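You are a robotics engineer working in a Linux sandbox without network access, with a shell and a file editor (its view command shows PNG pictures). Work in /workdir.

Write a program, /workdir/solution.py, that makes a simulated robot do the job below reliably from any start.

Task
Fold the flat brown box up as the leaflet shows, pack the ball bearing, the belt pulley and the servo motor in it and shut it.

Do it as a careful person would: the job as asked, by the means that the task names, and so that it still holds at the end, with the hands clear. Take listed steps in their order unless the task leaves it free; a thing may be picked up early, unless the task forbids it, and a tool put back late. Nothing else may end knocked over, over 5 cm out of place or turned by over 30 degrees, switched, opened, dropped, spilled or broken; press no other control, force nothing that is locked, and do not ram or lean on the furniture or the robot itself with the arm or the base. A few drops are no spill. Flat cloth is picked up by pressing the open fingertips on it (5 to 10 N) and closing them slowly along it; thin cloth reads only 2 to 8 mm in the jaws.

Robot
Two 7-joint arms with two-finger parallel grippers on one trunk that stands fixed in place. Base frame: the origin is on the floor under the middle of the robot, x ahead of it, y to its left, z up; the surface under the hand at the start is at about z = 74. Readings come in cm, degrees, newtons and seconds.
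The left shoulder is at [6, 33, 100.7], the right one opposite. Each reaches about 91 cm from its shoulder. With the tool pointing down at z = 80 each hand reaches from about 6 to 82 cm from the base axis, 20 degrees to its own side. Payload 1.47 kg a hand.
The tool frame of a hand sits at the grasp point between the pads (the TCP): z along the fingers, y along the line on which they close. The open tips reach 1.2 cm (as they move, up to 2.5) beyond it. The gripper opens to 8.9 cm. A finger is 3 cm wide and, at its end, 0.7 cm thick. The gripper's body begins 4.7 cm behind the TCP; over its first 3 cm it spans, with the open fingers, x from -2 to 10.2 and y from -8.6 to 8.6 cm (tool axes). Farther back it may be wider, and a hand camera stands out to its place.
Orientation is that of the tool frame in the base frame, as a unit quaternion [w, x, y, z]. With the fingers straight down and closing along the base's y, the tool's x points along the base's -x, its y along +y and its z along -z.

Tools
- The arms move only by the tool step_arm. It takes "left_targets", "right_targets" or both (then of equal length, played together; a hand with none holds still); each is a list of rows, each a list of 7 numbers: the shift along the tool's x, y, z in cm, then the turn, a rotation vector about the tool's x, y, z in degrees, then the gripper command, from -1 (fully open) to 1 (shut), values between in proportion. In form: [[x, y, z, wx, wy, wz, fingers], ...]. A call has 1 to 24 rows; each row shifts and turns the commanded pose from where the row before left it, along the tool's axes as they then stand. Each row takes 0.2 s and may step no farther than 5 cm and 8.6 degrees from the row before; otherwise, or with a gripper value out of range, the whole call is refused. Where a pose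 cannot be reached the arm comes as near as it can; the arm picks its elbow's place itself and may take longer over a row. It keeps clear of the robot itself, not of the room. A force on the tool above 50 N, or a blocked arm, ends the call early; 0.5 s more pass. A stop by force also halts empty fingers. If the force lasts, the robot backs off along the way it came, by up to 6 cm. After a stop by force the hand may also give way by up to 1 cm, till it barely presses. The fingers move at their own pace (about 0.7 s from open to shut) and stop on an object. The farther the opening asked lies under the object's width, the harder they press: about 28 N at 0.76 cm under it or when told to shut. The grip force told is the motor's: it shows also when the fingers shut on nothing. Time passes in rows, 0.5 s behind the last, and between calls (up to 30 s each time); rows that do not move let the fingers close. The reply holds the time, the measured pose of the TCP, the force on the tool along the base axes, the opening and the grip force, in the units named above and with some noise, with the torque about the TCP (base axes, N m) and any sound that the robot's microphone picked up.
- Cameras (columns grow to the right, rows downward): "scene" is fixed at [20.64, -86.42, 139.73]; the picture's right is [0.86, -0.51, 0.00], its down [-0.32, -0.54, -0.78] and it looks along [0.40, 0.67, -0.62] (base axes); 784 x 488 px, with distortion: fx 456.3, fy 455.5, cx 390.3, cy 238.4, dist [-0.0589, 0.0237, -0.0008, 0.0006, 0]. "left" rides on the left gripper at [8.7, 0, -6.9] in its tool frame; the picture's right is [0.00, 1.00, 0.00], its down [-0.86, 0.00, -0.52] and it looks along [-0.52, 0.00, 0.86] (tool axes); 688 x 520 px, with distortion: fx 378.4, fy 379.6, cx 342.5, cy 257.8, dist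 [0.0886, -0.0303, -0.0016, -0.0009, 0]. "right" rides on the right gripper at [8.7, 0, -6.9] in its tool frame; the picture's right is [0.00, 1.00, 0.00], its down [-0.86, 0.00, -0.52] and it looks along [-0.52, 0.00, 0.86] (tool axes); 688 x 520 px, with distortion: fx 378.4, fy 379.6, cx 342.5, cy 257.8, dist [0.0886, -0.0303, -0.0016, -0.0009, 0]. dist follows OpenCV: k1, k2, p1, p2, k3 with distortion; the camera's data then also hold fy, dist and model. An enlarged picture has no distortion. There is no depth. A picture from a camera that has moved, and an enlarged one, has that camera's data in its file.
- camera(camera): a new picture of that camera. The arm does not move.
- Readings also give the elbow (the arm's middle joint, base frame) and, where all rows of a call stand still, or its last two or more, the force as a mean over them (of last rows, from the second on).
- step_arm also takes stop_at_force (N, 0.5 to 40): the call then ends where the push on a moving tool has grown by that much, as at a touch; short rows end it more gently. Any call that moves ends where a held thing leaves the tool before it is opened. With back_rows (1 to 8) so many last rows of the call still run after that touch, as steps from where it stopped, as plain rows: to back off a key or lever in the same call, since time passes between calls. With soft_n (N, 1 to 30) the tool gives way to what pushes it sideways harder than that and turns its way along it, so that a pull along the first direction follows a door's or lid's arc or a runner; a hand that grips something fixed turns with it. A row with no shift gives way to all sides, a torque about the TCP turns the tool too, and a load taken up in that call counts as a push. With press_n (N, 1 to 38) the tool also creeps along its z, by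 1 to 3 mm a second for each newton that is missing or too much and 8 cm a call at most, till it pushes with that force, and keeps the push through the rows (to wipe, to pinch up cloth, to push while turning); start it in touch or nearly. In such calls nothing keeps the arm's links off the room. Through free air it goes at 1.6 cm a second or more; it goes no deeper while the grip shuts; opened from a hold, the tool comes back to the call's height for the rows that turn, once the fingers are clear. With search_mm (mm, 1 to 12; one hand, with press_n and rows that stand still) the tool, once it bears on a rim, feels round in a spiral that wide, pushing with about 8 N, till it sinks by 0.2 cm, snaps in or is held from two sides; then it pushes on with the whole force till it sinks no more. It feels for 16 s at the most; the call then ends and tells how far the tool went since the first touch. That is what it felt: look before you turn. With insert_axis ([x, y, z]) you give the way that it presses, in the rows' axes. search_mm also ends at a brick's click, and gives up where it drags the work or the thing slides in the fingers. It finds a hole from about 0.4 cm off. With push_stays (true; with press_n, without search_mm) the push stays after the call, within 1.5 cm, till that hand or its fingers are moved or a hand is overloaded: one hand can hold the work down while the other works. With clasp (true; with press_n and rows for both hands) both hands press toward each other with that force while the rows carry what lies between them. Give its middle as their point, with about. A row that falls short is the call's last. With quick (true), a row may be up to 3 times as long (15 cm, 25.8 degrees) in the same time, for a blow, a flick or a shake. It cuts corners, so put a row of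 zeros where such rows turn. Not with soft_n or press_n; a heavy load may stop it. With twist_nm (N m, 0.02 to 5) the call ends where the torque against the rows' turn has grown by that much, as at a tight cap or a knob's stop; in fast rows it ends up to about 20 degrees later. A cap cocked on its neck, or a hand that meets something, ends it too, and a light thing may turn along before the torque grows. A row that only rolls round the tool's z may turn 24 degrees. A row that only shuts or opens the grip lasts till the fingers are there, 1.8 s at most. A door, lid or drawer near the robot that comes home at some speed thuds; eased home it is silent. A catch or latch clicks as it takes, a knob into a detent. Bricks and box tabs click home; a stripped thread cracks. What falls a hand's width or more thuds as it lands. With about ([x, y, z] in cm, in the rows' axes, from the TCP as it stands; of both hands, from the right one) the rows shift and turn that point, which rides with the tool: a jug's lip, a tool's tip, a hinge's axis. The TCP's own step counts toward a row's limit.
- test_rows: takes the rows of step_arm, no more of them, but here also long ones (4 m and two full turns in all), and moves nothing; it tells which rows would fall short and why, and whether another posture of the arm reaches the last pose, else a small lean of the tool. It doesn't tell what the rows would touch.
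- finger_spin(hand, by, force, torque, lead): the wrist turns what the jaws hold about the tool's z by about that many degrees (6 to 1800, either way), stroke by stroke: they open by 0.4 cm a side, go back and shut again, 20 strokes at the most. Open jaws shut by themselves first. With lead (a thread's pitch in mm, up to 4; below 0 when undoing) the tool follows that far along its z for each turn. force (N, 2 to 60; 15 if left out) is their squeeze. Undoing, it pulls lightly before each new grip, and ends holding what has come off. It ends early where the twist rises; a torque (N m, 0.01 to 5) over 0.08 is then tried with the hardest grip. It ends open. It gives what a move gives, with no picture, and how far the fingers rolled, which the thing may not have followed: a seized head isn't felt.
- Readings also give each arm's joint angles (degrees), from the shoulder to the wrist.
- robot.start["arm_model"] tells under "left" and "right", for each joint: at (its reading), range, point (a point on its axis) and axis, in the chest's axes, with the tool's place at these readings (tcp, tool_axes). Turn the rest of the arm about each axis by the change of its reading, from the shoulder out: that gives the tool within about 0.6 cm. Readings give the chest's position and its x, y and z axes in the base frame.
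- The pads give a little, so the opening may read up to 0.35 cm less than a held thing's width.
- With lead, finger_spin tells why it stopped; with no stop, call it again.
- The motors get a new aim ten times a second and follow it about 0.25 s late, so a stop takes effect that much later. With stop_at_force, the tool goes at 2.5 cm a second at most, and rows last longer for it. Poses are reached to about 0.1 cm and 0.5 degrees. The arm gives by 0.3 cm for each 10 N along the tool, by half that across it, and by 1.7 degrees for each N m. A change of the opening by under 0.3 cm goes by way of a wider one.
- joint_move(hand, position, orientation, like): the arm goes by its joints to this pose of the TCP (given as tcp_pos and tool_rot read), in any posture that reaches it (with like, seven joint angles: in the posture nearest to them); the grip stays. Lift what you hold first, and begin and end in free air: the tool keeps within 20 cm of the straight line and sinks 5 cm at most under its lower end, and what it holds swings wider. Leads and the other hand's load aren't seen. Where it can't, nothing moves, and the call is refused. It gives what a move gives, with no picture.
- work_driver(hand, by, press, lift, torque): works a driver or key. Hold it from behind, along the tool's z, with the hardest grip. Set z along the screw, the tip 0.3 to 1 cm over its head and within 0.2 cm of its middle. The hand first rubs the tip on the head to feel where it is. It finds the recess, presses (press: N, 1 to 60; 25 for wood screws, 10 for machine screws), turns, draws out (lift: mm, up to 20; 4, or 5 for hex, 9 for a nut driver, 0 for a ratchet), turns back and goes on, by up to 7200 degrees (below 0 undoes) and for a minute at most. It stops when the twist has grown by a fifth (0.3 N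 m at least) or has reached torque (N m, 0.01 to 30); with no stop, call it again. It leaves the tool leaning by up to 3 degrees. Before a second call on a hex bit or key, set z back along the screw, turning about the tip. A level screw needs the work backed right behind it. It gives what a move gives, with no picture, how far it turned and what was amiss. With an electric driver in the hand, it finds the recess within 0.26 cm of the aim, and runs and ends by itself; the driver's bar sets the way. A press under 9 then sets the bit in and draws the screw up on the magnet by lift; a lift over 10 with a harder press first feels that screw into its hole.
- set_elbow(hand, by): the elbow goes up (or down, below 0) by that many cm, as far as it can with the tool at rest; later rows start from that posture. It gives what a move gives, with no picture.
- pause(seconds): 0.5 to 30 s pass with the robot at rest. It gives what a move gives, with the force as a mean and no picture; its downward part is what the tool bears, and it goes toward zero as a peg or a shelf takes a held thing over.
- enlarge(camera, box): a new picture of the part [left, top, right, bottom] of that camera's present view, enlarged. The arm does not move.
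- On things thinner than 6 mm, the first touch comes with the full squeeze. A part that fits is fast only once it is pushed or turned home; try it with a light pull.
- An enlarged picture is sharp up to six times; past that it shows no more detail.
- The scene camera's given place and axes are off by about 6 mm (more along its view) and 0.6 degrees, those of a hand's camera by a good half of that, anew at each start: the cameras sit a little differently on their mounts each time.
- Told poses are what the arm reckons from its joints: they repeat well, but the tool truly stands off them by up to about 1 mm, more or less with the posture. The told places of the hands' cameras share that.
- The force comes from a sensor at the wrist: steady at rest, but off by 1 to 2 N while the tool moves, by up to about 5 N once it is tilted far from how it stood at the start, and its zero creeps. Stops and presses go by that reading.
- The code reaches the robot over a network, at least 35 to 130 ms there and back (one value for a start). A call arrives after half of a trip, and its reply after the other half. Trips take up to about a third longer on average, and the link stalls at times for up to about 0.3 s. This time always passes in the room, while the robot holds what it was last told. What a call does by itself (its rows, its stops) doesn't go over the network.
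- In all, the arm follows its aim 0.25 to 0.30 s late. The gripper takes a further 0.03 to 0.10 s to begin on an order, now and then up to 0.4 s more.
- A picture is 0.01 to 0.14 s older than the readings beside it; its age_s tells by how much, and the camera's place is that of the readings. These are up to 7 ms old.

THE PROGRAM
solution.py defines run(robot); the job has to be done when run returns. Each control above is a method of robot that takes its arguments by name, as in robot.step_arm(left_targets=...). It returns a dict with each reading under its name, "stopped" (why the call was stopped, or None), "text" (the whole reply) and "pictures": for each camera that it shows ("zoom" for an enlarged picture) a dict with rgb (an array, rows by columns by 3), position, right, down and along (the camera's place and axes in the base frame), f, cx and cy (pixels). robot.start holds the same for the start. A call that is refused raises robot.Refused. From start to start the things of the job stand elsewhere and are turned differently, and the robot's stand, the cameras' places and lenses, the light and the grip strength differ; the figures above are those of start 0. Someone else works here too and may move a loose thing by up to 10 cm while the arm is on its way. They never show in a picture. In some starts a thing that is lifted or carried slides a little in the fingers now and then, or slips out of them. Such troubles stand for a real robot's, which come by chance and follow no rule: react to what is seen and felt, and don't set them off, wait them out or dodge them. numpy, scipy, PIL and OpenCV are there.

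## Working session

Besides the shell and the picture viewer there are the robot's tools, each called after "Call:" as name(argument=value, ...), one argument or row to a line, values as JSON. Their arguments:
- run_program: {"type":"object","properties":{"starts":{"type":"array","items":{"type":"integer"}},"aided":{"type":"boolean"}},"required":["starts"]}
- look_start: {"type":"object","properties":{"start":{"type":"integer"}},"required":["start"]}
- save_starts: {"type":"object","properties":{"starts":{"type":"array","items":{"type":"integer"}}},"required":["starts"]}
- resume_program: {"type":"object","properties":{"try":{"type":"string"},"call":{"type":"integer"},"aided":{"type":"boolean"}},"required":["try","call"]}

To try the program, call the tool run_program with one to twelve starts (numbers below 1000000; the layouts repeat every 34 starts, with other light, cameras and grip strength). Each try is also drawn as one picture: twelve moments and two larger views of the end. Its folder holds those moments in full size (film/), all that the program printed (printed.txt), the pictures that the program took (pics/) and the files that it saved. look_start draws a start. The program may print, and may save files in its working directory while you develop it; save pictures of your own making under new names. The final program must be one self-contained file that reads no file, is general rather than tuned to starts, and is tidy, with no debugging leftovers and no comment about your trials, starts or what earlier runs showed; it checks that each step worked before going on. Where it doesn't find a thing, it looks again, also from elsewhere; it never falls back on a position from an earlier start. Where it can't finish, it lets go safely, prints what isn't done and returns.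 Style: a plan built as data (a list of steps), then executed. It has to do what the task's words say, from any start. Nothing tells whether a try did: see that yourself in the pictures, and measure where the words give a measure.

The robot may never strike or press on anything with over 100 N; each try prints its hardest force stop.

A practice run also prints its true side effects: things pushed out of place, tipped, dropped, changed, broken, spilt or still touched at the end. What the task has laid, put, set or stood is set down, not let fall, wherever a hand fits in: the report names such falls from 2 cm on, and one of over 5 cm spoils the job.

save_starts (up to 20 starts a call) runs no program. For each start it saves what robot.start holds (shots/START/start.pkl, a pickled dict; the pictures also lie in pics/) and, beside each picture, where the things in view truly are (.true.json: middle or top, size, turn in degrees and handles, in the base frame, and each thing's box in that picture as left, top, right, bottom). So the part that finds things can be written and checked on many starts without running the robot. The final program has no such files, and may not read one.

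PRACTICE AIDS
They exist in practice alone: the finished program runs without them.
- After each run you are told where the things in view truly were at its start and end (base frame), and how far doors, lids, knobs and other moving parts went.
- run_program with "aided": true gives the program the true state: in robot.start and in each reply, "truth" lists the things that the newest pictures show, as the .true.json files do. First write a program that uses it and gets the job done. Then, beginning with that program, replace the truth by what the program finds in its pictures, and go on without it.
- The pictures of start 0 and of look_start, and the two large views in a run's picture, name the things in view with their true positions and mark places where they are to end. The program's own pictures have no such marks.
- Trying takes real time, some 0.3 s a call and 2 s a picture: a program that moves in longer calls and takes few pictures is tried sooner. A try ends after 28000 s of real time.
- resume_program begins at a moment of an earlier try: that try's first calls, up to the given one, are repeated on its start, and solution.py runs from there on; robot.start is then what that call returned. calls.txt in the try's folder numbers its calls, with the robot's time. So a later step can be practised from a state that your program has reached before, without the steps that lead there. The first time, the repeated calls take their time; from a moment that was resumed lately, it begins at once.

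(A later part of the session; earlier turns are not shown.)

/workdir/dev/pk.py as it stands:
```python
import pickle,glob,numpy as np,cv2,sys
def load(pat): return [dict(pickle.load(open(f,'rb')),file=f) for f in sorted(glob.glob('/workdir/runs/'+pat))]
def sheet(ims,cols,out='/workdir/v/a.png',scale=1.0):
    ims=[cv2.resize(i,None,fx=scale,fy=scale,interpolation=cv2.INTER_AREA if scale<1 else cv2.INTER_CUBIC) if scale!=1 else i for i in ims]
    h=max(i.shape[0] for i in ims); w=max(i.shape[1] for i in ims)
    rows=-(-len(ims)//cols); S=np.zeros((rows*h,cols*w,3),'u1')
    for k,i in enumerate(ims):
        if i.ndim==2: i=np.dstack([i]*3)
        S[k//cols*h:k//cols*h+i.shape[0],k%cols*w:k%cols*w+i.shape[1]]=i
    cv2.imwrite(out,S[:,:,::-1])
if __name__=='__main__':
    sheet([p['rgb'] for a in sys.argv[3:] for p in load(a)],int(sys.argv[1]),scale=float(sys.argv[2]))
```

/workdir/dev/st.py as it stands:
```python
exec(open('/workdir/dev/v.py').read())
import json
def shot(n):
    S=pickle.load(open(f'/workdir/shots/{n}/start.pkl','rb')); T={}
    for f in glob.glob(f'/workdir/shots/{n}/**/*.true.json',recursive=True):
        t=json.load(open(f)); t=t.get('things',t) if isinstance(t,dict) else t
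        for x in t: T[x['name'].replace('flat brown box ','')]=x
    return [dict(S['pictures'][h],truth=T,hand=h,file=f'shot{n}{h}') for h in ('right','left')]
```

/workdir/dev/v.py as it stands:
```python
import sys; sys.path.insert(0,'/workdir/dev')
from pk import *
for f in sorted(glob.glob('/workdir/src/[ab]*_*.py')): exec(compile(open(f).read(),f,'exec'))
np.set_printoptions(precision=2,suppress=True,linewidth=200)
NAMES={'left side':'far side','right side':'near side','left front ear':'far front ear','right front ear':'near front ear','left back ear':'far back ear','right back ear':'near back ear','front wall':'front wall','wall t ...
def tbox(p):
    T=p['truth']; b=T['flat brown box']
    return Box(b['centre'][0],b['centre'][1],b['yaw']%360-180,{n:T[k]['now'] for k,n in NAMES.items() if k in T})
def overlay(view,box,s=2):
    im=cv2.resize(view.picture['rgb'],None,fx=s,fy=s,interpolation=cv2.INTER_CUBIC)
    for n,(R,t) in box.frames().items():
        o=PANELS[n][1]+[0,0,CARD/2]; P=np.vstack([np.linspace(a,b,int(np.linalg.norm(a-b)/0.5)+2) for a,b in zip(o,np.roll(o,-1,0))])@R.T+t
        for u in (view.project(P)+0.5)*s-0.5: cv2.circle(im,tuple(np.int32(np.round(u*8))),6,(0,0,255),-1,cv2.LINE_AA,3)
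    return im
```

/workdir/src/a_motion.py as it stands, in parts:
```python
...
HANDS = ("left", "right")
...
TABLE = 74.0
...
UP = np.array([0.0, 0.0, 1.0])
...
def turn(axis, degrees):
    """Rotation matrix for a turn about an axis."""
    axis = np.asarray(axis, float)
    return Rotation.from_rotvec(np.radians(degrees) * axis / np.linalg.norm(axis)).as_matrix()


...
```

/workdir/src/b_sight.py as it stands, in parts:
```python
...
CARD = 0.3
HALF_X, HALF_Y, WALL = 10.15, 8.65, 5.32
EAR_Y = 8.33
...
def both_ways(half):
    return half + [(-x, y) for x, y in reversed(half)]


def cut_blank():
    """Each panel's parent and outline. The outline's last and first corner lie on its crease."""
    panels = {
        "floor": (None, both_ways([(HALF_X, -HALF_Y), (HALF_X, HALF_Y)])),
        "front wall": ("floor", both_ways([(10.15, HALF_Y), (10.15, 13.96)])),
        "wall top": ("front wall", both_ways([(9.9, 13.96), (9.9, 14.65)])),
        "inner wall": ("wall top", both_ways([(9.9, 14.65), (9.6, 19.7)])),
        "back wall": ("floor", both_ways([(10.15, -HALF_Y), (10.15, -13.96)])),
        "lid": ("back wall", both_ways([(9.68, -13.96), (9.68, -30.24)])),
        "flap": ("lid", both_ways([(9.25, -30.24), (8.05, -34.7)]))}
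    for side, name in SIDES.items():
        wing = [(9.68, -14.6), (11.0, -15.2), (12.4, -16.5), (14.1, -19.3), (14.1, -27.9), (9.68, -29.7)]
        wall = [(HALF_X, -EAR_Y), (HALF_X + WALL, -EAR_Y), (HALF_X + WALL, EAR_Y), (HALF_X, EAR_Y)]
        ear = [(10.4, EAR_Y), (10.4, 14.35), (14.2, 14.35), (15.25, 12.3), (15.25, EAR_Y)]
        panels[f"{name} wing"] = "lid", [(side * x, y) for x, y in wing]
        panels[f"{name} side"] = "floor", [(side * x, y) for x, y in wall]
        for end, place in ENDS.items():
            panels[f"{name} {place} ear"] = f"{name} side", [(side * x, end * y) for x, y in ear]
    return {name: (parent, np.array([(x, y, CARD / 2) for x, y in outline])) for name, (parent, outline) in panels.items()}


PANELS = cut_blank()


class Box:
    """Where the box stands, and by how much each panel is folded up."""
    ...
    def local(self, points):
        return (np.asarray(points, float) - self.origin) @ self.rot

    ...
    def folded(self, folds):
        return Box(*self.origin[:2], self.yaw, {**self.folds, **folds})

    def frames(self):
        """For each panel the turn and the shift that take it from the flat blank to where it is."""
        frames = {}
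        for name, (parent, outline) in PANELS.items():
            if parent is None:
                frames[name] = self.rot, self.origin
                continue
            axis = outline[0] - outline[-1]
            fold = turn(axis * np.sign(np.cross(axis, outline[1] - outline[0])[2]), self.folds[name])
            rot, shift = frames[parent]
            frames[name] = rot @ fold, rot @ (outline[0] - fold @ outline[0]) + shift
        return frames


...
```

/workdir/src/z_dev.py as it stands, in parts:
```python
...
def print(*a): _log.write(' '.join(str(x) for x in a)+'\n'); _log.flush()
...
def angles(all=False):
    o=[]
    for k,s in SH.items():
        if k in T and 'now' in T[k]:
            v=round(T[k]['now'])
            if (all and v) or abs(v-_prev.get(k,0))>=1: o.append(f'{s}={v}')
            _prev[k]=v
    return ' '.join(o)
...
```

```bash
cd /workdir; cp -r src src_062; python - <<'E'
p='src/a_motion.py'; s=open(p).read()
s=s.replace("return Rotation.from_rotvec(np.radians(degrees) * axis / np.linalg.norm(axis)).as_matrix()","return cv2.Rodrigues(np.radians(degrees) * axis / np.linalg.norm(axis))[0]")
open(p,'w').write(s)
p='src/b_sight.py'; s=open(p).read()
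a=s.index('    def frames(self):')
s=s[:a]+'''    def slabs(self):
        """Each panel's outline as it stands, once on either face of the card."""
        frames, slabs = {None: (self.rot, self.origin)}, {}
        for name, (parent, outline, axis) in PANELS.items():
            fold, (rot, shift) = turn(axis, self.folds[name]), frames[parent]
            frames[name] = rot, shift = rot @ fold, rot @ (outline[0] - fold @ outline[0]) + shift
            slabs[name] = (outline + [[CARD / 2 * UP], [-CARD / 2 * UP]]) @ rot.T + shift
        return slabs


class Grid:
    """A raster on the table: rows run along x, columns along y."""

    def __init__(self, low, high, cell):
        self.low, self.cell = np.array(low, float), cell
        x, y = np.meshgrid(*(np.arange(first, last, cell) for first, last in zip(low, high)), indexing="ij")
        self.points = np.stack([x, y, np.full_like(x, TABLE)], -1)

    def peak(self, scores):
        index = np.unravel_index(np.argmax(scores), scores.shape)
        return self.points[index], scores[index]


DESK = Grid((10, -75), (96, 52), 0.5)
CAMERA_PLACE, CAMERA_AXIS = np.array([8.7, 0, -6.9]), np.array([-0.52, 0, 0.86])  # in the tool's axes
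MOUNT_DOUBT = np.array([0.35, 0.35, 0.35, 0.35, 0.35, 0.35])  # cm and degrees by which a camera may sit off its told place
FINGER_IN_VIEW = np.array([(0.19, 0.6), (0.29, 0.6), (0.5, 0.9), (0.5, 1), (0.23, 1), (0.17, 0.72)])


class View:
    """An undistorted picture from a hand's camera, taken with the jaws wide open.

    `tint` holds how red, how yellow and how light each pixel is, measured from the table's wood."""

    def __init__(self, picture, mount):
        self.told, self.mount = picture, mount
        self.lens = np.array([[picture["f"], 0, picture["cx"]], [0, picture["fy"], picture["cy"]], [0, 0, 1]])
        height, width = picture["rgb"].shape[:2]
        clear = np.ones((height, width), np.float32)
        for side in (-1, 1):
            cv2.fillPoly(clear, [np.int32((FINGER_IN_VIEW * [side, 1] + [0.5, 0]) * [width, height])], 0)
        rgb, clear = (cv2.undistort(layer, self.lens, np.array(picture["dist"], float)) for layer in (np.float32(picture["rgb"]), clear))
        self.clear = np.float32(cv2.erode(clear, np.ones((3, 3))) > 0.99)
        red, green, blue = cv2.split(np.log(cv2.GaussianBlur(rgb, (0, 0), 0.7) + 4))
        tint = np.dstack([red - green, green - blue, green])
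        wood = tint[(self.clear > 0) & (green > np.median(green))]
        wood = wood[wood[:, 1] > np.percentile(wood[:, 1], 80) - 0.12]
        self.tint = tint - np.median(wood[wood[:, 2] > np.percentile(wood[:, 2], 65)], 0)
        self.card = np.clip(np.minimum(self.tint[..., 0] / 0.04 - 1, 2 * (self.tint[..., 2] + 1.9)), -1, 1) * self.clear

    def camera(self, mount=None):
        """Place and axes of the camera, corrected by a shift and a turn in its own axes."""
        mount = self.mount if mount is None else mount
        axes = np.array([self.told[key] for key in ("right", "down", "along")], float).T
        return self.told["position"] + axes @ mount[:3], axes @ cv2.Rodrigues(np.radians(mount[3:]))[0]

    def project(self, points, mount=None):
        """Column and row at which points show."""
        position, axes = self.camera(mount)
        rays = (points - position) @ axes @ self.lens.T
        return rays[..., :2] / np.maximum(rays[..., 2:], 0.1)

    def from_above(self, layer, grid, height=0.0):
        """One of the picture's layers, laid onto a level plane over the table."""
        return sample(layer, self.project(grid.points + height * UP))

    def silhouette(self, box):
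        return painted([self.project(slab) for slab in box.slabs().values()], self.card.shape)


def sample(layer, pixels):
    return cv2.remap(layer, np.float32(pixels), None, cv2.INTER_LINEAR)


def painted(shapes, size):
    """A mask of convex shapes."""
    mask = np.zeros(size, np.uint8)
    for corners in shapes:
        cv2.fillConvexPoly(mask, cv2.convexHull(np.int32(np.round(corners.reshape(-1, 2) * 16))), 1, shift=4)
    return mask


def bare_table(views):
    """Where the raster shows wood or card, rather than the floor, paper or other things."""
    votes = 0
    for view in views:
        warm = (view.tint[..., 1] > -0.11) & (view.tint[..., 2] > -0.7)
        votes = votes + view.from_above(np.where(warm, view.clear, -view.clear), DESK)
    return cv2.morphologyEx(np.uint8(votes > 0), cv2.MORPH_CLOSE, np.ones((3, 3))) > 0


def locate(views, box, yaws):
    """Searches the whole table for the shape that the box, as it is folded, covers in the pictures."""
    card = np.clip(sum(view.from_above(view.card, DESK) for view in views), -1, 1)
    eye, half, found = views[0].camera()[0], 90, []
    for yaw in yaws:
        shadows = [eye + (slab - eye) * (eye[2] - TABLE) / (eye[2] - slab[..., 2:])
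                   for slab in Box(*box.origin[:2], yaw, box.folds).slabs().values()]
        shape = painted([(shadow - box.origin)[..., 1::-1] / DESK.cell + half for shadow in shadows], (2 * half + 1,) * 2)
        at, score = DESK.peak(cv2.filter2D(card, -1, np.float32(2.0 * shape - cv2.dilate(shape, np.ones((9, 9)))), borderType=cv2.BORDER_CONSTANT))
        found.append((score, *at[:2], yaw))
    return Box(*max(found)[1:], box.folds)


def scan_folds(views, box, expected):
    """Tries each panel in question at all angles. Where the pictures can't tell, it keeps to the expected one."""
    def merit(name, angle):
        tried = box.folded({name: angle})
        return sum(cv2.sumElems(view.card * view.silhouette(tried))[0] for view in views) - 1.5 * abs(angle - expected[name])

    for name in 2 * [name for name in PANELS if name in expected]:
        box = box.folded({name: max([box.folds[name], *range(0, 112, 5)], key=partial(merit, name))})
    return box


def rim_points(box):
    """Points along the edges of all panels, on either face, and for each a point a little further inside its panel."""
    slabs = box.slabs()
    points, inner = (np.concatenate([RIM[name][layer] @ slabs[name] for name in PANELS], 1) for layer in (0, 1))
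    return points, inner.mean(0)


def measure_rim(view, box, reach):
    """Follows the box's outline in a picture. Returns which rim points show, their normals, and where the card truly ends."""
    points, inner = rim_points(box)
    pixels = view.project(points)
    along = np.gradient(pixels.mean(0).reshape(-1, RIM_COUNT, 2), axis=1).reshape(-1, 2)
    normals = along[:, ::-1] * [1, -1] / (np.linalg.norm(along, axis=1, keepdims=True) + 1e-9)
    normals *= np.sign(np.sum(normals * (pixels.mean(0) - view.project(inner)), 1, keepdims=True))
    face = np.argmax(np.sum(pixels * normals, -1), 0)
    pixels = pixels[face, np.arange(len(face))]
    across = pixels[:, None] + np.arange(-reach, reach + 1)[:, None] * normals[:, None]
    card, clear, model = (sample(np.float32(layer), across) for layer in (view.card, view.clear, view.silhouette(box)))
    shown = (clear.min(1) > 0.99) & (model[:, reach + 2:].max(1) < 0.5) & (model[:, :reach - 1].min(1) > 0.5)
    found = shown & (card[:, :2].mean(1) > 0.3) & (card[:, -2:].mean(1) < -0.3)
    ends = np.sum(pixels * normals, 1) + card.sum(1) / 2
    return Rim((face[found], np.flatnonzero(found)), normals[found], ends[found], found.sum() / max(shown.sum(), 1))


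def adjust(views, box, calibrate=False):
    """Fits the box's pose and folds to its outline in the pictures, and if asked the camera's mount as well."""
    names, mount = list(PANELS)[1:], views[0].mount
    start = state = np.array([*box.origin[:2], box.yaw, *(box.folds[name] for name in names), *mount])
    doubt = np.array([10, 10, 20, *(1.0 if box.folds[name] == 0 else 6 for name in names), *MOUNT_DOUBT * (1 if calibrate else 1e-3)])

    def boxed(state):
        return Box(*state[:3], zip(names, state[3:-6]))

    def misses(state, rims):
        points = rim_points(boxed(state))[0]
        return np.concatenate([np.sum(view.project(points[rim.index], state[-6:]) * rim.normals, 1) - rim.ends
                               for view, rim in zip(views, rims)])

    for reach in (10, 10, 7, 5, 5):
        rims = [measure_rim(view, boxed(state), reach) for view in views]
        miss = misses(state, rims)
        slopes = np.stack([misses(state + 0.01 * step, rims) - miss for step in np.diag(doubt)], 1) / 0.01
        weighted = slopes.T * 0.2 / (1 + (4 * miss / reach) ** 2)
        state = state - doubt * np.linalg.solve(weighted @ slopes + np.eye(len(state)), weighted @ miss + (state - start) / doubt)
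        mount[:] = state[-6:]
    return boxed(state), rims, miss


Part = namedtuple("Part", "at yaw")
'''
s=s.replace('''    return {name: (parent, np.array([(x, y, CARD / 2) for x, y in outline])) for name, (parent, outline) in panels.items()}


PANELS = cut_blank()
''','''    return {name: hinged(parent, np.array([(x, y, CARD / 2) for x, y in outline])) for name, (parent, outline) in panels.items()}


def hinged(parent, outline):
    """A panel with the axis about which it folds up."""
    axis = outline[0] - outline[-1]
    return parent, outline, axis * np.sign(np.cross(axis, outline[1] - outline[0])[2])


def rim_weights(corners):
    own, following = np.eye(corners), np.roll(np.eye(corners), -1, 0)
    rim = np.linspace(0.92 * own + 0.08 * following, 0.08 * own + 0.92 * following, RIM_COUNT, axis=1).reshape(-1, corners)
    return rim, 0.9 * rim + 0.1 / corners


PANELS = cut_blank()
RIM_COUNT = 10
RIM = {name: rim_weights(len(outline)) for name, (_, outline, _) in PANELS.items()}
Rim = namedtuple("Rim", "index normals ends share")
''')
open(p,'w').write(s)
p='dev/v.py'; s=open(p).read()
a=s.index('def overlay')
s=s[:a]+'''def overlay(view,box,s=1):
    im=cv2.undistort(view.told['rgb'],view.lens,np.array(view.told['dist'],float)); im=cv2.resize(im,None,fx=s,fy=s,interpolation=cv2.INTER_CUBIC)
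    for n,sl in box.slabs().items():
        cv2.polylines(im,[np.int32(((view.project(sl.mean(0))+0.5)*s-0.5)*16)],True,(0,0,255),1,cv2.LINE_AA,4)
    return im
SH={'far side':'Sf','near side':'Sn','far front ear':'Eff','near front ear':'Efn','far back ear':'Ebf','near back ear':'Ebn','front wall':'FW','wall top':'WT','inner wall':'IW','back wall':'BW','lid':'LID','far wing':'Wf','near wing':'Wn','flap':'FL'}
def cmp(b,t,thr=3):
    d=t.local(b.origin); return f'd[{d[0]:5.2f} {d[1]:5.2f}] {(b.yaw-t.yaw+180)%360-180:5.2f} '+' '.join(f'{SH[n]}={b.folds[n]:.0f}/{t.folds[n]:.0f}' for n in SH if abs(b.folds[n]-t.folds[n])>thr)
'''
open(p,'w').write(s)
E
cat > dev/t1.py <<'E'
exec(open('/workdir/dev/st.py').read())
import time
for r in ('056_start20','053_start26','057_start21','057_start3','057_start12','050_start15'):
    P=load(r+'/*.pkl'); M={h:np.zeros(6) for h in HANDS}
    sv=[View(p,M[p['hand']]) for p in P if p['step']=='sv']; t0=time.time()
    if sv:
        b=locate(sv,Box(55,-15,0),range(-180,180,3)); t=tbox(P[2]); print(r,'survey',cmp(b,t),round(time.time()-t0,2))
    cal=[p for p in P if p['step']=='s4']
    if cal:
        V=[View(p,M['right']) for p in cal]; t=tbox(cal[0]); t0=time.time()
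        b,rims,miss=adjust(V,Box(*t.origin[:2]+0.3,t.yaw,t.folds),True); print(' cal',M['right'],cmp(b,t),[round(x.share,2) for x in rims],len(miss),miss.std().round(2),round(time.time()-t0,2))
    for p in P:
        if p['hand']=='right' and p['step']!='sv':
            v=View(p,M['right']); t=tbox(p); t0=time.time()
            b0=locate([v],Box(*t.origin[:2]+1,t.yaw,t.folds),t.yaw+1+np.arange(-40,41,2.))
            b,rims,miss=adjust([v],b0); print('  ',p['step'],cmp(b0,t),'->',cmp(b,t),round(rims[0].share,2),len(miss),miss.std().round(2),round(time.time()-t0,2))
E
python dev/t1.py
```

```text
056_start20 survey d[-0.02  0.41]  1.00  0.41
 cal [ 0.05  0.47  0.22 -0.01  0.   -0.26] d[ 0.02  0.14]  0.07 Ebf=4/0 Wn=4/0 [np.float64(0.95), np.float64(0.99), np.float64(0.96)] 597 0.82 0.08
   s2 d[ 0.02  0.10]  1.00  -> d[ 0.16  0.18]  0.24 Sf=4/0 Ebf=4/0 0.98 231 0.8 0.19
   s3 d[ 0.10  0.10] -1.00  -> d[ 0.06  0.19] -0.00 Ebf=3/0 0.97 233 0.73 0.19
   s4 d[ 0.10  0.10]  1.00  -> d[-0.04 -0.01] -0.14  0.98 156 0.65 0.2
   s4 d[ 0.10  0.10] -1.00  -> d[ 0.01  0.16]  0.04 Ebf=4/0 Wn=4/0 0.99 210 0.69 0.21
   s4 d[ 0.10  0.10] -1.00  -> d[ 0.03  0.13]  0.14 Ebf=3/0 0.96 232 0.74 0.21
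   s5 d[ 0.20  0.10] -1.00  -> d[-0.00  0.17] -0.48  0.94 212 0.78 0.2
   s6 d[-0.20  0.10]  1.00  -> d[-0.03  0.18]  0.22 Eff=82/79 Ebf=75/79 Ebn=76/80 0.99 202 0.69 0.19
   s7 d[-0.11  0.30] -1.00  -> d[ 0.02  0.21] -0.25 Ebf=75/79 Ebn=76/80 0.98 197 0.67 0.19
   s8 d[-0.00  0.20] -1.00  -> d[ 0.07  0.19] -0.10 Ebn=75/79 0.98 161 0.51 0.19
   s9 d[-0.30  0.00]  1.00  -> d[ 0.14  0.26] -0.21 Ebn=75/79 0.98 162 0.5 0.19
   s10 d[ 0.10  0.10] -1.00  -> d[ 0.03  0.24]  0.25  0.99 137 0.32 0.19
   s11 d[ 0.10  0.10] -1.00  -> d[-0.03  0.17]  0.41  0.99 135 0.3 0.2
   s12 d[ 0.10  0.10] -1.00  -> d[ 0.01  0.12]  0.37  0.99 138 0.31 0.19
   s13 d[ 0.10  0.10] -1.00  -> d[-0.08  0.22]  0.38  0.99 135 0.33 0.19
   s14 d[ 0.10  0.00] -1.00  -> d[ 0.35  0.01]  0.31 Sn=85/89 0.89 50 0.67 0.19
053_start26 survey d[ 0.40 -0.15]  1.00  0.4
 cal [-0.17  0.27  0.3   0.21 -0.13 -0.07] d[ 0.07  0.01] -0.43 Ebf=4/0 [np.float64(0.99), np.float64(0.99), np.float64(0.16)] 403 0.81 0.07
   s0 d[-0.27  0.10]  1.00  -> d[ 0.15  0.09] -0.06  0.94 213 0.65 0.19
   s1 d[-0.14  0.04]  1.00  -> d[ 0.06  0.10]  0.25  0.97 220 0.58 0.19
   s1 d[ 0.40  0.11] -1.00  -> d[ 0.11  0.09] -0.01  0.97 219 0.67 0.19
   s2 d[-0.09  0.18]  1.00  -> d[ 0.02  0.05]  0.18  0.95 233 0.68 0.19
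   s3 d[ 0.20  0.00] -1.00  -> d[-0.02  0.03]  0.18  0.32 76 0.64 0.19
   s4 d[ 0.20  0.00] -1.00  -> d[ 0.06 -0.08] -0.56  0.99 156 0.6 0.19
   s4 d[ 0.20  0.00] -1.00  -> d[ 0.06  0.01] -0.37 Ebf=4/0 1.0 210 0.66 0.19
   s4 d[32.70  3.50]  1.00  -> d[32.70  3.50]  1.00  0.0 0 nan 0.19
   s5 d[ 0.30  0.11] -1.00  -> d[ 0.07  0.06] -0.14  0.96 212 0.6 0.19
   s6 d[-0.01  0.20] -1.00  -> d[ 0.05  0.10] -0.38  0.96 192 0.63 0.19
   s7 d[-0.29 -0.12]  1.00  -> d[ 0.08  0.08]  0.22  0.96 186 0.63 0.19
   s8 d[-0.30 -0.02]  1.00  -> d[ 0.08  0.09]  0.19  0.99 156 0.47 0.19
   s9 d[-0.40  0.00]  1.00  -> d[ 0.01  0.12]  0.21  0.99 154 0.49 0.19
   s10 d[-0.20 -0.11] -1.00  -> d[-0.08  0.13]  0.44  0.99 125 0.31 0.19
057_start21 survey d[ 0.03 -0.10]  0.00  0.43
 cal [ 0.13 -0.07  0.15  0.02  0.01  0.11] d[ 0.02  0.06] -0.83  [np.float64(0.96), np.float64(0.99), np.float64(0.99)] 635 0.65 0.08
   s0 d[ 0.00  0.00]  1.00  -> d[ 0.12 -0.03] -0.02  0.97 228 0.86 0.2
   s2 d[ 0.07  0.12] -1.00  -> d[ 0.02  0.02] -0.30  0.98 255 0.9 0.2
   s3 d[ 0.01  0.40] -1.00  -> d[ 0.05  0.03] -0.81  1.0 245 0.68 0.2
   s4 d[-0.00 -0.10] -1.00  -> d[ 0.02  0.04] -0.90  0.98 174 0.66 0.2
   s4 d[-0.00 -0.10] -1.00  -> d[ 0.05  0.06] -0.84  0.99 216 0.51 0.2
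   s4 d[ 0.01  0.40] -1.00  -> d[ 0.01  0.04] -0.79  0.99 243 0.67 0.2
   s5 d[ 0.10  0.00] -1.00  -> d[ 0.01  0.06] -0.26  0.99 225 0.66 0.2
   s6 d[-0.40 -0.10]  1.00  -> d[ 0.09  0.05]  0.03 Ebf=77/80 0.99 199 0.68 0.2
   s7 d[ 0.10  0.00] -1.00  -> d[ 0.08 -0.02] -0.46 Ebf=76/80 0.99 188 0.71 0.2
   s7 d[ 0.30  0.10] -1.00  -> d[ 0.10  0.07] -0.44 Ebf=76/80 0.98 187 0.67 0.2
   s7 d[-0.10  0.10] -1.00  -> d[ 0.12  0.07] -0.44 Ebf=76/80 0.99 192 0.67 0.2
057_start3 survey d[-0.04 -0.42]  1.00  0.4
 cal [-0.12  0.04  0.24 -0.11  0.07  0.07] d[-0.06  0.04] -0.44 Ebf=4/0 [np.float64(0.96), np.float64(0.99), np.float64(0.98)] 645 0.87 0.08
   s0 d[-0.36 -0.04]  1.00  -> d[-0.05  0.07]  0.16  0.96 224 1.19 0.19
   s2 d[ 0.19 -0.23] -1.00  -> d[-0.07  0.15] -0.61 Ebf=3/0 BW=4/0 LID=-4/-0 0.87 228 0.85 0.19
   s3 d[-0.10 -0.20] -1.00  -> d[-0.05  0.03] -0.36 Ebf=3/0 0.99 244 0.72 0.2
   s4 d[-0.10 -0.20] -1.00  -> d[-0.12 -0.08] -0.60  0.96 177 0.73 0.19
   s4 d[-0.10 -0.20] -1.00  -> d[-0.06  0.04] -0.46 Ebf=4/0 0.98 220 0.8 0.19
   s4 d[-0.10 -0.20] -1.00  -> d[-0.05  0.05] -0.38 Ebf=3/0 0.99 240 0.77 0.2
   s5 d[-0.10  0.00] -1.00  -> d[-0.05  0.09] -0.42  0.96 216 0.78 0.2
   s6 d[-0.10  0.00] -1.00  -> d[-0.09  0.05] -0.68 Eff=84/80 Ebf=75/80 Ebn=77/80 0.98 194 0.76 0.19
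   s7 d[-0.40  0.09]  1.00  -> d[-0.07  0.10]  0.03 Eff=83/80 Ebf=76/80 Ebn=77/80 0.97 184 0.79 0.19
   s7 d[-0.30  0.09]  1.00  -> d[-0.01  0.09]  0.06 Eff=83/80 Ebf=76/80 Ebn=76/80 0.98 186 0.79 0.19
   s7 d[-0.10  0.10]  1.00  -> d[ 0.06  0.09]  0.07 Ebf=76/80 Ebn=75/80 0.98 185 0.82 0.2
057_start12 survey d[-0.48  0.16]  0.00  0.41
 cal [-0.08  0.05 -0.55  0.17 -0.23  0.04] d[-0.01  0.06]  0.13 Eff=-3/0 [np.float64(0.96), np.float64(1.0), np.float64(0.98)] 643 0.64 0.08
   s0 d[-0.05 -0.09]  1.00  -> d[-0.07  0.08]  0.25  0.99 240 0.92 0.2
   s2 d[-0.27 -0.07] -1.00  -> d[-0.03  0.14] -0.47 Ebf=5/0 Ebn=-3/-7 0.99 242 0.88 0.2
   s3 d[-0.10 -0.10]  1.00  -> d[-0.02  0.09]  0.16 Eff=-3/0 0.98 241 0.63 0.2
   s4 d[-0.10  0.40]  1.00  -> d[-0.02  0.04]  0.06  0.97 185 0.63 0.2
   s4 d[-0.10 -0.10]  1.00  -> d[-0.01  0.06]  0.13  1.0 218 0.61 0.2
   s4 d[-0.10 -0.10]  1.00  -> d[-0.03  0.07]  0.17 Eff=-3/0 0.98 241 0.66 0.2
   s5 d[-0.10  0.00] -1.00  -> d[-0.03  0.06] -0.05  0.96 218 0.6 0.21
   s6 d[-0.10  0.00] -1.00  -> d[-0.03  0.10] -0.34  0.99 201 0.71 0.2
   s7 d[ 0.00  0.10] -1.00  -> d[ 0.04  0.09] -0.67  0.99 191 0.77 0.2
   s7 d[ 0.00  0.10] -1.00  -> d[ 0.01  0.09] -0.62  0.99 188 0.66 0.2
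   s7 d[ 0.10  0.10] -1.00  -> d[ 0.04  0.09] -0.63  0.99 189 0.73 0.2
numpy/_core/_methods.py:222: RuntimeWarning: Degrees of freedom <= 0 for slice
  ret = _var(a, axis=axis, dtype=dtype, out=out, ddof=ddof,
numpy/_core/_methods.py:180: RuntimeWarning: invalid value encountered in divide
  arrmean = um.true_divide(arrmean, div, out=arrmean,
numpy/_core/_methods.py:214: RuntimeWarning: invalid value encountered in scalar divide
  ret = ret.dtype.type(ret / rcount)
Traceback (most recent call last):
  File "/workdir/dev/t1.py", line 5, in <module>
    sv=[View(p,M[p['hand']]) for p in P if p['step']=='sv']; t0=time.time()
                                           ~^^^^^^^^
KeyError: 'step'
```

```bash
cd /workdir; cat > dev/t2.py <<'E'
exec(open('/workdir/dev/st.py').read())
from collections import defaultdict
keys=[(n,e) for n in PANELS for e in range(len(PANELS[n][1])) for _ in range(RIM_COUNT)]
D=defaultdict(lambda: defaultdict(list))
for r in ('056_start20','057_start21','057_start3','057_start12','056_start12'):
    P=load(r+'/*.pkl'); M=np.zeros(6)
    cal=[p for p in P if p['step']=='s4']; V=[View(p,M) for p in cal]; t=tbox(cal[0]); adjust(V,t,True)
    for p in P:
        if p['hand']=='right' and p['step']!='sv':
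            v=View(p,M); t=tbox(p); b,_,_=adjust([v],t); b=Box(*b.origin[:2],b.yaw,t.folds)
            rim=measure_rim(v,b,6); pts=rim_points(b)[0][rim.index]; m=rim.ends-np.sum(v.project(pts)*rim.normals,1)
            sc=(v.camera()[0][2]-pts[:,2])/378
            for i,x in zip(rim.index[1],m*sc):
                n,e=keys[i]; flat=abs(pts[list(rim.index[1]).index(i)][2]-74)<0.5
                D[(n,e,flat)][i%RIM_COUNT].append(x)
for (n,e,flat),d in sorted(D.items()):
    if sum(map(len,d.values()))>40 and (flat or 'far' in n or 'wall' in n):
        o=PANELS[n][1]; print(f'{n:16s}{"flat" if flat else "up  "}',o[e,:2],o[(e+1)%len(o),:2],' '.join(f'{np.median(d[k]):5.2f}' if len(d[k])>3 else '  -  ' for k in range(RIM_COUNT)))
P=load('053_start26/*s[34]_right.pkl'); ims=[]
for p in (P[0],P[3]):
    v=View(p,np.zeros(6)); ims+=[overlay(v,tbox(p)),np.uint8(v.card*127+128)]
sheet(ims,2)
E
python dev/t2.py 2>/dev/null
```

```text
back wall       flat [10.15 -8.65] [ 10.15 -13.96]   -     -    0.02  0.03  0.03  0.01 -0.01 -0.03 -0.03 -0.01
back wall       flat [-10.15 -13.96] [-10.15  -8.65] -0.02 -0.02 -0.03 -0.01 -0.01 -0.01 -0.01  0.12   -     -  
far back ear    flat [ 10.4  -14.35] [ 14.2  -14.35]  0.09  0.09  0.07  0.10  0.09  0.08  0.08  0.06  0.07  0.06
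far back ear    up   [ 14.2  -14.35] [ 15.25 -12.3 ]  0.09  0.09  0.09  0.07  0.07  0.06  0.06  0.07  0.07  0.07
far back ear    flat [ 14.2  -14.35] [ 15.25 -12.3 ]  0.09  0.11  0.13  0.10  0.10  0.10  0.11  0.08  0.06  0.06
far back ear    up   [ 15.25 -12.3 ] [15.25 -8.33]  0.03  0.04  0.05  0.07  0.10  0.07  0.06  0.04  0.03  0.03
far back ear    flat [ 15.25 -12.3 ] [15.25 -8.33]  0.04  0.05  0.02  0.05  0.05  0.08  0.08  0.05  0.05  0.11
far front ear   up   [10.4  14.35] [14.2  14.35] -0.09 -0.12 -0.11 -0.12 -0.11 -0.10 -0.10 -0.09 -0.09 -0.09
far front ear   flat [10.4  14.35] [14.2  14.35] -0.20 -0.19 -0.18 -0.17 -0.14 -0.13 -0.12 -0.08 -0.14 -0.13
far front ear   up   [14.2  14.35] [15.25 12.3 ]  0.04  0.06  0.09  0.05  0.03  0.03  0.05  0.05  0.03  0.03
far front ear   flat [14.2  14.35] [15.25 12.3 ] -0.07  0.01  0.02  0.03  0.01 -0.02 -0.02 -0.02 -0.04 -0.07
far front ear   up   [15.25 12.3 ] [15.25  8.33]  0.05  0.03  0.07  0.00 -0.09 -0.09 -0.08 -0.08 -0.07 -0.08
far front ear   flat [15.25 12.3 ] [15.25  8.33] -0.04 -0.05 -0.04 -0.04 -0.04 -0.02 -0.02 -0.01 -0.00  0.04
far side        up   [15.47 -8.33] [15.47  8.33] -0.05 -0.01 -0.01 -0.01 -0.01 -0.02 -0.02 -0.02 -0.03 -0.05
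far side        flat [15.47 -8.33] [15.47  8.33]  0.01 -0.03 -0.00 -0.00  0.02 -0.03 -0.05 -0.05 -0.03 -0.04
far wing        flat [  9.68 -14.6 ] [ 11.  -15.2]   -    0.05 -0.02 -0.04 -0.03 -0.01  0.01  0.03  0.02  0.00
far wing        flat [ 11.  -15.2] [ 12.4 -16.5]  0.01  0.04  0.07  0.09  0.09  0.08  0.07  0.05  0.04  0.01
far wing        flat [ 12.4 -16.5] [ 14.1 -19.3] -0.01  0.00  0.03  0.02  0.02 -0.01 -0.02 -0.05 -0.07 -0.11
far wing        flat [ 14.1 -19.3] [ 14.1 -27.9]  0.07  0.05  0.07  0.05  0.08  0.08  0.09  0.10  0.04  0.06
far wing        flat [ 14.1 -27.9] [  9.68 -29.7 ]  0.01  0.01  0.02  0.03  0.00  0.01  0.05  0.02 -0.02 -0.00
flap            flat [  9.25 -30.24] [  8.05 -34.7 ] -0.01 -0.04 -0.01  0.01  0.01 -0.01 -0.02 -0.05 -0.04 -0.02
flap            flat [  8.05 -34.7 ] [ -8.05 -34.7 ]  0.09  0.07  0.09  0.10  0.15  0.04  0.06  0.16  0.14  0.12
flap            flat [ -8.05 -34.7 ] [ -9.25 -30.24] -0.01 -0.03 -0.02  0.00 -0.01 -0.00 -0.02 -0.03  0.01  0.05
front wall      flat [10.15  8.65] [10.15 13.96]   -     -     -     -     -    0.11  0.13  0.12  0.13  0.14
front wall      up   [10.15 13.96] [-10.15  13.96]  0.03  0.02  0.00  0.07 -0.00  0.07 -0.01  0.05  0.05   -  
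inner wall      up   [ 9.9  14.65] [ 9.6 19.7] -0.03 -0.03 -0.04 -0.04 -0.03 -0.03 -0.04 -0.04 -0.05 -0.03
inner wall      flat [ 9.9  14.65] [ 9.6 19.7] -0.02 -0.03 -0.05 -0.05 -0.05 -0.03 -0.05 -0.06 -0.09 -0.07
inner wall      up   [ 9.6 19.7] [-9.6 19.7] -0.03  0.24  0.23  0.00 -0.06 -0.03 -0.03  0.21  0.25 -0.02
inner wall      flat [ 9.6 19.7] [-9.6 19.7] -0.08  0.23  0.24 -0.03 -0.07 -0.02 -0.09  0.21  0.25 -0.00
inner wall      flat [-9.6 19.7] [-9.9  14.65] -0.07 -0.06 -0.08 -0.07 -0.08 -0.10 -0.09 -0.09 -0.08 -0.03
near back ear   flat [-10.4  -14.35] [-14.2  -14.35]  0.04   -    0.20  0.18  0.13  0.13  0.10  0.08  0.05  0.04
near front ear  flat [-10.4   14.35] [-14.2   14.35] -0.08   -   -0.05 -0.07 -0.05 -0.02 -0.02 -0.05 -0.08 -0.10
near wing       flat [ -9.68 -14.6 ] [-11.  -15.2]  0.04  0.01 -0.04 -0.03 -0.02  0.00  0.03  0.04  0.02  0.01
near wing       flat [-11.  -15.2] [-12.4 -16.5]  0.03  0.06  0.09  0.09  0.09  0.07  0.06  0.04  0.04  0.02
near wing       flat [-12.4 -16.5] [-14.1 -19.3]  0.02  0.07  0.06  0.07  0.09  0.10  0.05  0.04  0.01 -0.02
near wing       flat [-14.1 -19.3] [-14.1 -27.9]  0.10  0.09  0.12  0.09  0.09  0.07  0.08  0.10  0.06  0.10
near wing       flat [-14.1 -27.9] [ -9.68 -29.7 ]  0.11  0.08  0.10  0.08  0.06  0.07  0.07  0.05  0.07  0.09
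wall top        up   [ 9.9  13.96] [ 9.9  14.65]   -     -     -     -    0.09  0.07  0.02 -0.01 -0.03 -0.04
wall top        flat [ 9.9  13.96] [ 9.9  14.65]   -    0.11  0.06  0.00 -0.02 -0.03 -0.03 -0.01 -0.01 -0.01
wall top        flat [-9.9  14.65] [-9.9  13.96] -0.01  0.00  0.00 -0.01 -0.00  0.02  0.04  0.09  0.16  0.25
wall top        up   [-9.9  13.96] [ 9.9  13.96]   -    0.10  0.09  0.04  0.12  0.05  0.13  0.06  0.07  0.10
```

View /workdir/v/a.png

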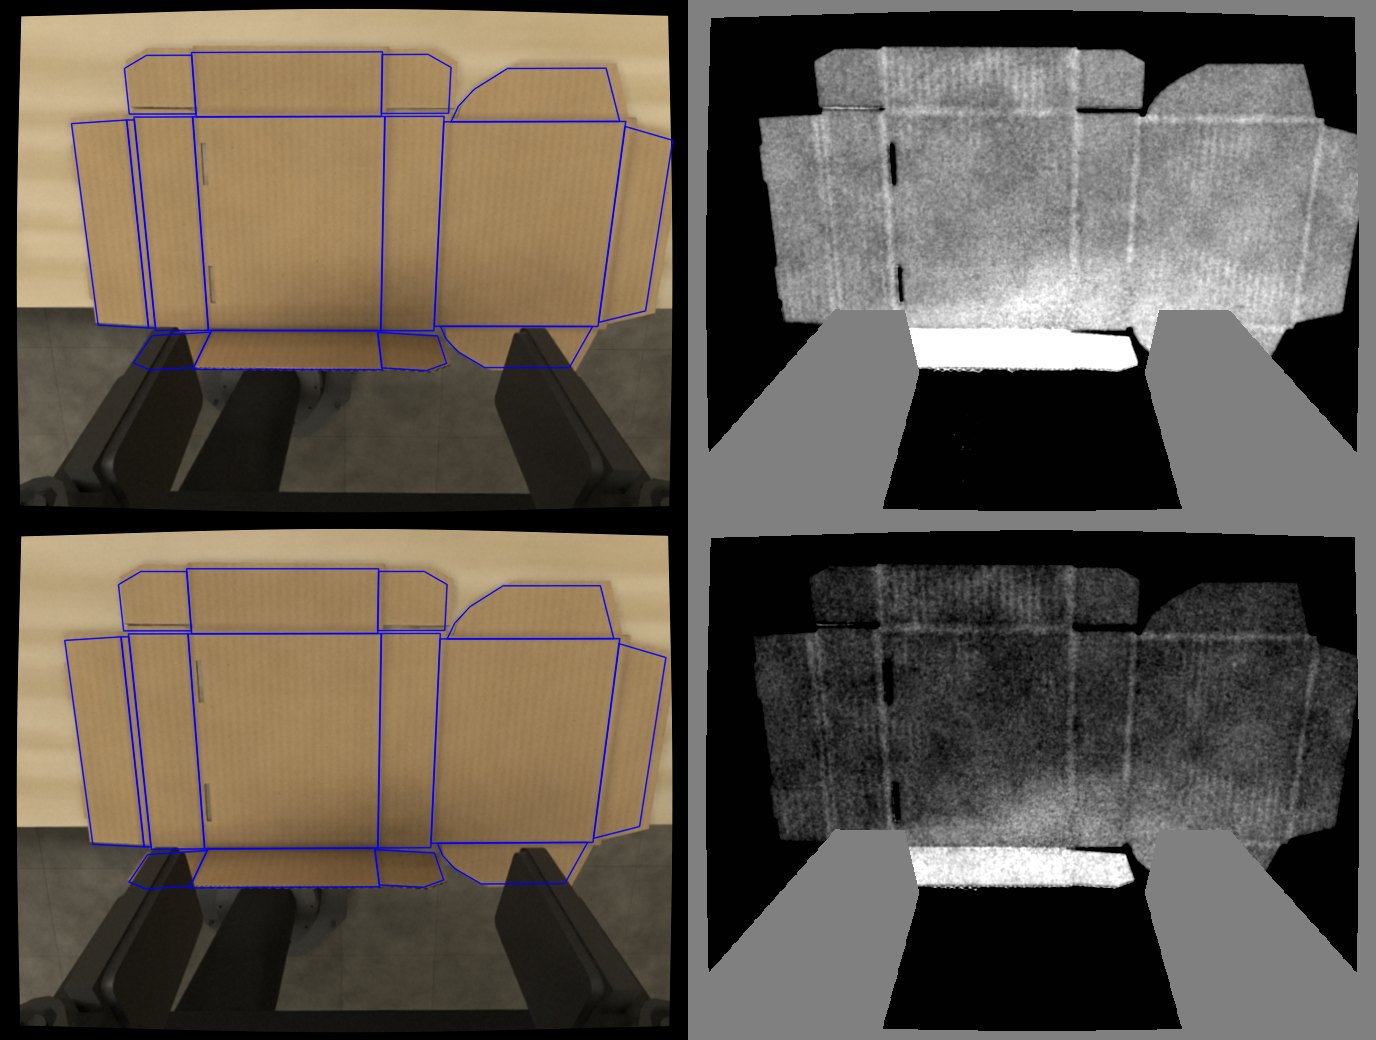

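```bash
cd /workdir; python - <<'E'
p='src/b_sight.py'; s=open(p).read()
s=s.replace('''both_ways([(HALF_X, -HALF_Y), (HALF_X, HALF_Y)])),
        "front wall": ("floor", both_ways([(10.15, HALF_Y), (10.15, 13.96)])),
        "wall top": ("front wall", both_ways([(9.9, 13.96), (9.9, 14.65)])),
        "inner wall": ("wall top", both_ways([(9.9, 14.65), (9.6, 19.7)])),''','''both_ways([(HALF_X, -HALF_Y), (HALF_X, 8.75)])),
        "front wall": ("floor", both_ways([(10.25, 8.75), (10.25, 14.05)])),
        "wall top": ("front wall", both_ways([(9.9, 14.05), (9.9, 14.75)])),
        "inner wall": ("wall top", both_ways([(9.85, 14.75), (9.53, 19.82)])),''')
s=s.replace("[(9.68, -14.6), (11.0, -15.2), (12.4, -16.5), (14.1, -19.3), (14.1, -27.9), (9.68, -29.7)]","[(9.68, -14.5), (11.05, -15.05), (12.55, -16.4), (14.18, -19.3), (14.18, -27.85), (9.68, -29.65)]")
s=s.replace("(10.4, 14.35), (14.2, 14.35), (15.25, 12.3), (15.25, EAR_Y)]","(10.4, 14.32), (14.3, 14.32), (15.28, 12.3), (15.28, EAR_Y)]")
s=s.replace('''class View:
    """An undistorted picture from a hand's camera, taken with the jaws wide open.

    `tint` holds how red, how yellow and how light each pixel is, measured from the table's wood."""

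    def __init__(self, picture, mount):
        self.told, self.mount = picture, mount
''','''class Camera:
    """What is known of a hand's camera: how it sits on its mount, and in what colour it shows the table's wood."""

    def __init__(self):
        self.mount, self.wood = np.zeros(6), None


class View:
    """An undistorted picture from a hand's camera, taken with the jaws wide open.

    `tint` holds how red, how yellow and how light each pixel is, measured from the wood; `card` runs from -1 (no) to 1 (yes)."""

    def __init__(self, picture, camera):
        self.told, self.mount = picture, camera.mount
''')
s=s.replace('''        wood = tint[(self.clear > 0) & (green > np.median(green))]
        wood = wood[wood[:, 1] > np.percentile(wood[:, 1], 80) - 0.12]
        self.tint = tint - np.median(wood[wood[:, 2] > np.percentile(wood[:, 2], 65)], 0)
''','''        if camera.wood is None:
            light = tint[(self.clear > 0) & (green > np.median(green))]
            warm = light[light[:, 1] > np.percentile(light[:, 1], 80) - 0.12]
            camera.wood = np.median(warm[warm[:, 2] > np.percentile(warm[:, 2], 75)], 0)
        self.tint = tint - camera.wood
''')
s=s.replace("def camera(self, mount=None)","def eye(self, mount=None)").replace("self.camera(mount)","self.eye(mount)").replace("views[0].camera()[0]","views[0].eye()[0]")
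open(p,'w').write(s)
E
cat > dev/t1.py <<'E'
exec(open('/workdir/dev/st.py').read())
import time
EXP={'s2':{'near side':72,'near front ear':0,'near back ear':0},'s5':{'far side':72,'far front ear':0,'far back ear':0},'s6':{f'{a} {b} ear':80 for a in('near','far') for b in('front','back')},
's7':{'front wall':43,'wall top':18,'inner wall':6},'s8':{'front wall':90,'wall top':81,'inner wall':98,'near side':89,'far side':89,'near front ear':90,'far front ear':90},'s10':{'back wall':25,'lid':0,'far wing':90,'near wing':90,'flap':54},'s14':{'back wall':90,'lid':90,'flap':90,'near back ear':90,'far back ear':90}}
for r in sys.argv[1:]:
    P=load(r+'/*.pkl'); M={h:Camera() for h in HANDS}
    sv=[View(p,M[p['hand']]) for p in P if p['step']=='sv']
    b=locate(sv,Box(55,-15,0),range(-180,180,3)); t=tbox(P[2]); print(r,'survey',cmp(b,t))
    cal=[p for p in P if p['step']=='s4']
    if cal:
        V=[View(p,M['right']) for p in cal]; t=tbox(cal[0])
        b,rims,miss=adjust(V,Box(*t.origin[:2]+0.3,t.yaw,t.folds),True); print(' cal',M['right'].mount,cmp(b,t),len(miss),miss.std().round(2))
    folds={}
    for p in P:
        if p['hand']=='right' and p['step']!='sv':
            v=View(p,M['right']); t=tbox(p); t0=time.time(); e=EXP.get(p['step'],{}); folds={**folds,**e}
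            b0=locate([v],Box(*t.origin[:2]+1,t.yaw,folds),t.yaw+1+np.arange(-40,41,2.))
            b1=scan_folds([v],b0,e)
            b,rims,miss=adjust([v],b1); print('  ',p['step'],cmp(b,t,5),'|',round(rims[0].share,2),len(miss),miss.std().round(2),round(time.time()-t0,1)); folds=b.folds
E
python dev/t1.py 056_start20 053_start26 057_start21 057_start12 056_start12 056_start3
```

```text
056_start20 survey d[-0.02  0.41]  1.00 
 cal [-0.01  0.49  0.46  0.04  0.09 -0.13] d[ 0.03  0.09] -0.05 Ebf=4/0 Wn=3/0 580 0.8
   s2 d[ 0.19  0.07]  0.13  | 0.97 215 0.81 0.3
   s3 d[ 0.07  0.15] -0.15  | 0.97 227 0.75 0.2
   s4 d[-0.02 -0.02] -0.12 Ebf=6/0 | 0.99 145 0.75 0.2
   s4 d[-0.00  0.10] -0.03 Wn=5/0 | 0.99 204 0.71 0.2
   s4 d[ 0.04  0.10] -0.02  | 0.96 225 0.77 0.2
   s5 d[ 0.02  0.11] -0.71  | 0.97 203 0.72 0.3
   s6 d[-0.03  0.13]  0.07 Eff=85/79 | 0.98 197 0.64 0.3
   s7 d[ 0.01  0.17] -0.42 IW=13/4 | 0.97 193 0.75 0.3
   s8 d[ 0.06  0.15] -0.27  | 0.97 158 0.54 0.4
   s9 d[ 0.12  0.22] -0.36 Ebn=74/79 | 0.98 160 0.5 0.2
   s10 d[ 0.04  0.28] -0.07 Ebf=76/81 Ebn=75/81 | 1.0 138 0.5 0.4
   s11 d[-0.02  0.20]  0.11  | 0.99 134 0.49 0.2
   s12 d[ 0.02  0.16]  0.09  | 0.99 136 0.47 0.2
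   s13 d[-0.08  0.26]  0.11  | 0.99 135 0.46 0.2
   s14 d[ 0.06 -0.01]  0.01  | 0.9 45 0.78 0.4
053_start26 survey d[ 0.40 -0.15]  1.00 
 cal [-0.23  0.22  0.4   0.16 -0.05  0.05] d[ 0.09 -0.08] -0.48  585 0.57
   s0 d[ 0.16  0.00] -0.17  | 0.97 215 0.62 0.2
   s1 d[ 0.09 -0.01]  0.16  | 0.99 222 0.56 0.2
   s1 d[ 0.12  0.02] -0.02  | 0.99 219 0.63 0.2
   s2 d[ 0.05 -0.10]  0.14  | 0.97 215 0.83 0.3
   s3 d[ 0.11 -0.10] -0.52  | 0.98 221 0.51 0.2
   s4 d[ 0.11 -0.07] -0.46  | 1.0 155 0.42 0.2
   s4 d[ 0.08 -0.08] -0.44  | 0.99 204 0.56 0.2
   s4 d[ 0.10 -0.09] -0.50  | 0.97 227 0.54 0.2
   s5 d[ 0.15  0.01] -0.28  | 0.98 197 0.48 0.3
   s6 d[ 0.09  0.02] -0.47  | 0.98 195 0.59 0.3
   s7 d[ 0.12  0.00]  0.13  | 0.97 188 0.51 0.3
   s8 d[ 0.11 -0.02]  0.08  | 0.99 157 0.5 0.4
   s9 d[ 0.06  0.01]  0.03  | 0.99 154 0.47 0.2
   s10 d[-0.06  0.09]  0.19 Wn=97/-1 FL=109/54 | 0.93 126 0.87 0.4
057_start21 survey d[ 0.03 -0.10]  0.00 
 cal [ 0.07 -0.07  0.16  0.01  0.09  0.06] d[ 0.02 -0.03] -0.75  611 0.52
   s0 d[ 0.10 -0.09] -0.02  | 0.98 225 0.62 0.2
   s2 d[ 0.00 -0.12] -0.21 Sn=68/73 Efn=-1/-8 Ebn=-0/-8 | 0.98 229 1.16 0.3
   s3 d[ 0.06 -0.07] -0.77 Efn=-1/-8 | 0.99 239 0.52 0.2
   s4 d[ 0.05  0.02] -0.68  | 1.0 157 0.45 0.2
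   s4 d[ 0.04 -0.04] -0.80  | 0.99 211 0.41 0.2
   s4 d[ 0.02 -0.05] -0.76  | 1.0 244 0.5 0.2
   s5 d[ 0.01 -0.02] -0.22  | 0.99 222 0.51 0.3
   s6 d[ 0.08 -0.08]  0.07  | 0.99 200 0.62 0.3
   s7 d[-0.31 -0.14]  0.33 FW=51/2 WT=25/60 IW=10/16 | 0.98 183 1.12 0.3
   s7 d[-0.21 -0.05]  0.18 FW=59/2 WT=18/64 IW=9/16 | 0.93 172 1.1 0.3
   s7 d[ 0.05 -0.04] -0.29 FW=62/1 WT=16/66 IW=7/16 | 0.89 168 0.7 0.3
057_start12 survey d[-0.48  0.16]  0.00 
 cal [-0.12  0.05 -0.45  0.15 -0.17  0.05] d[ 0.01  0.01]  0.18  621 0.6
   s0 d[-0.11  0.02]  0.23  | 0.97 228 0.76 0.2
   s2 d[-0.09  0.08] -0.42 Efn=-1/-7 Ebn=-0/-7 | 0.98 220 0.91 0.3
   s3 d[ 0.01  0.04]  0.16 Efn=-1/-7 | 0.98 236 0.66 0.2
   s4 d[ 0.02  0.04]  0.26  | 1.0 169 0.47 0.2
   s4 d[ 0.01  0.00]  0.15  | 0.99 215 0.54 0.2
   s4 d[ 0.00  0.02]  0.17  | 0.99 236 0.62 0.2
   s5 d[-0.00 -0.01] -0.08  | 0.99 215 0.63 0.3
   s6 d[-0.02  0.02] -0.33  | 1.0 202 0.67 0.3
   s7 d[ 0.01  0.01] -0.58 FW=59/0 WT=15/68 | 0.9 166 0.67 0.3
   s7 d[-0.03  0.01] -0.54 FW=59/0 WT=18/71 | 0.9 163 0.62 0.3
   s7 d[-0.00  0.02] -0.53 FW=59/0 WT=19/73 | 0.9 165 0.63 0.3
056_start12 survey d[-0.48  0.16]  0.00 
 cal [-0.14  0.05 -0.46  0.17 -0.15  0.1 ] d[-0.04 -0.05]  0.06  576 0.62
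   s0 d[-0.07  0.03]  0.18  | 0.97 230 0.75 0.2
   s2 d[-0.12  0.01]  0.09  | 0.99 226 0.7 0.3
   s3 d[-0.08 -0.04]  0.13  | 0.99 224 0.69 0.2
   s4 d[-0.02 -0.04]  0.13  | 1.0 156 0.47 0.2
   s4 d[-0.03 -0.06]  0.04  | 0.99 194 0.54 0.2
   s4 d[-0.04 -0.03]  0.05  | 0.99 224 0.68 0.2
   s5 d[ 0.05 -0.04] -0.63  | 0.99 198 0.66 0.3
   s6 d[ 0.08 -0.02] -0.50  | 1.0 201 0.67 0.3
   s7 d[-0.04 -0.09] -0.05  | 0.99 198 0.7 0.3
   s8 d[ 0.26 -0.06] -0.55 Eff=86/79 Efn=35/76 FW=1/24 WT=17/42 IW=35/4 | 0.89 191 1.26 0.4
056_start3 survey d[-0.04 -0.42]  1.00 
   s0 d[ 0.06  0.10]  0.30  | 0.95 217 1.06 0.2
   s0 d[ 0.08  0.13]  0.26 Sf=7/-0 | 0.96 219 0.87 0.2
   s2 d[ 0.01  0.06]  0.37 Sf=8/0 Efn=-1/-7 Ebn=-0/-7 | 0.96 200 1.26 0.3
```

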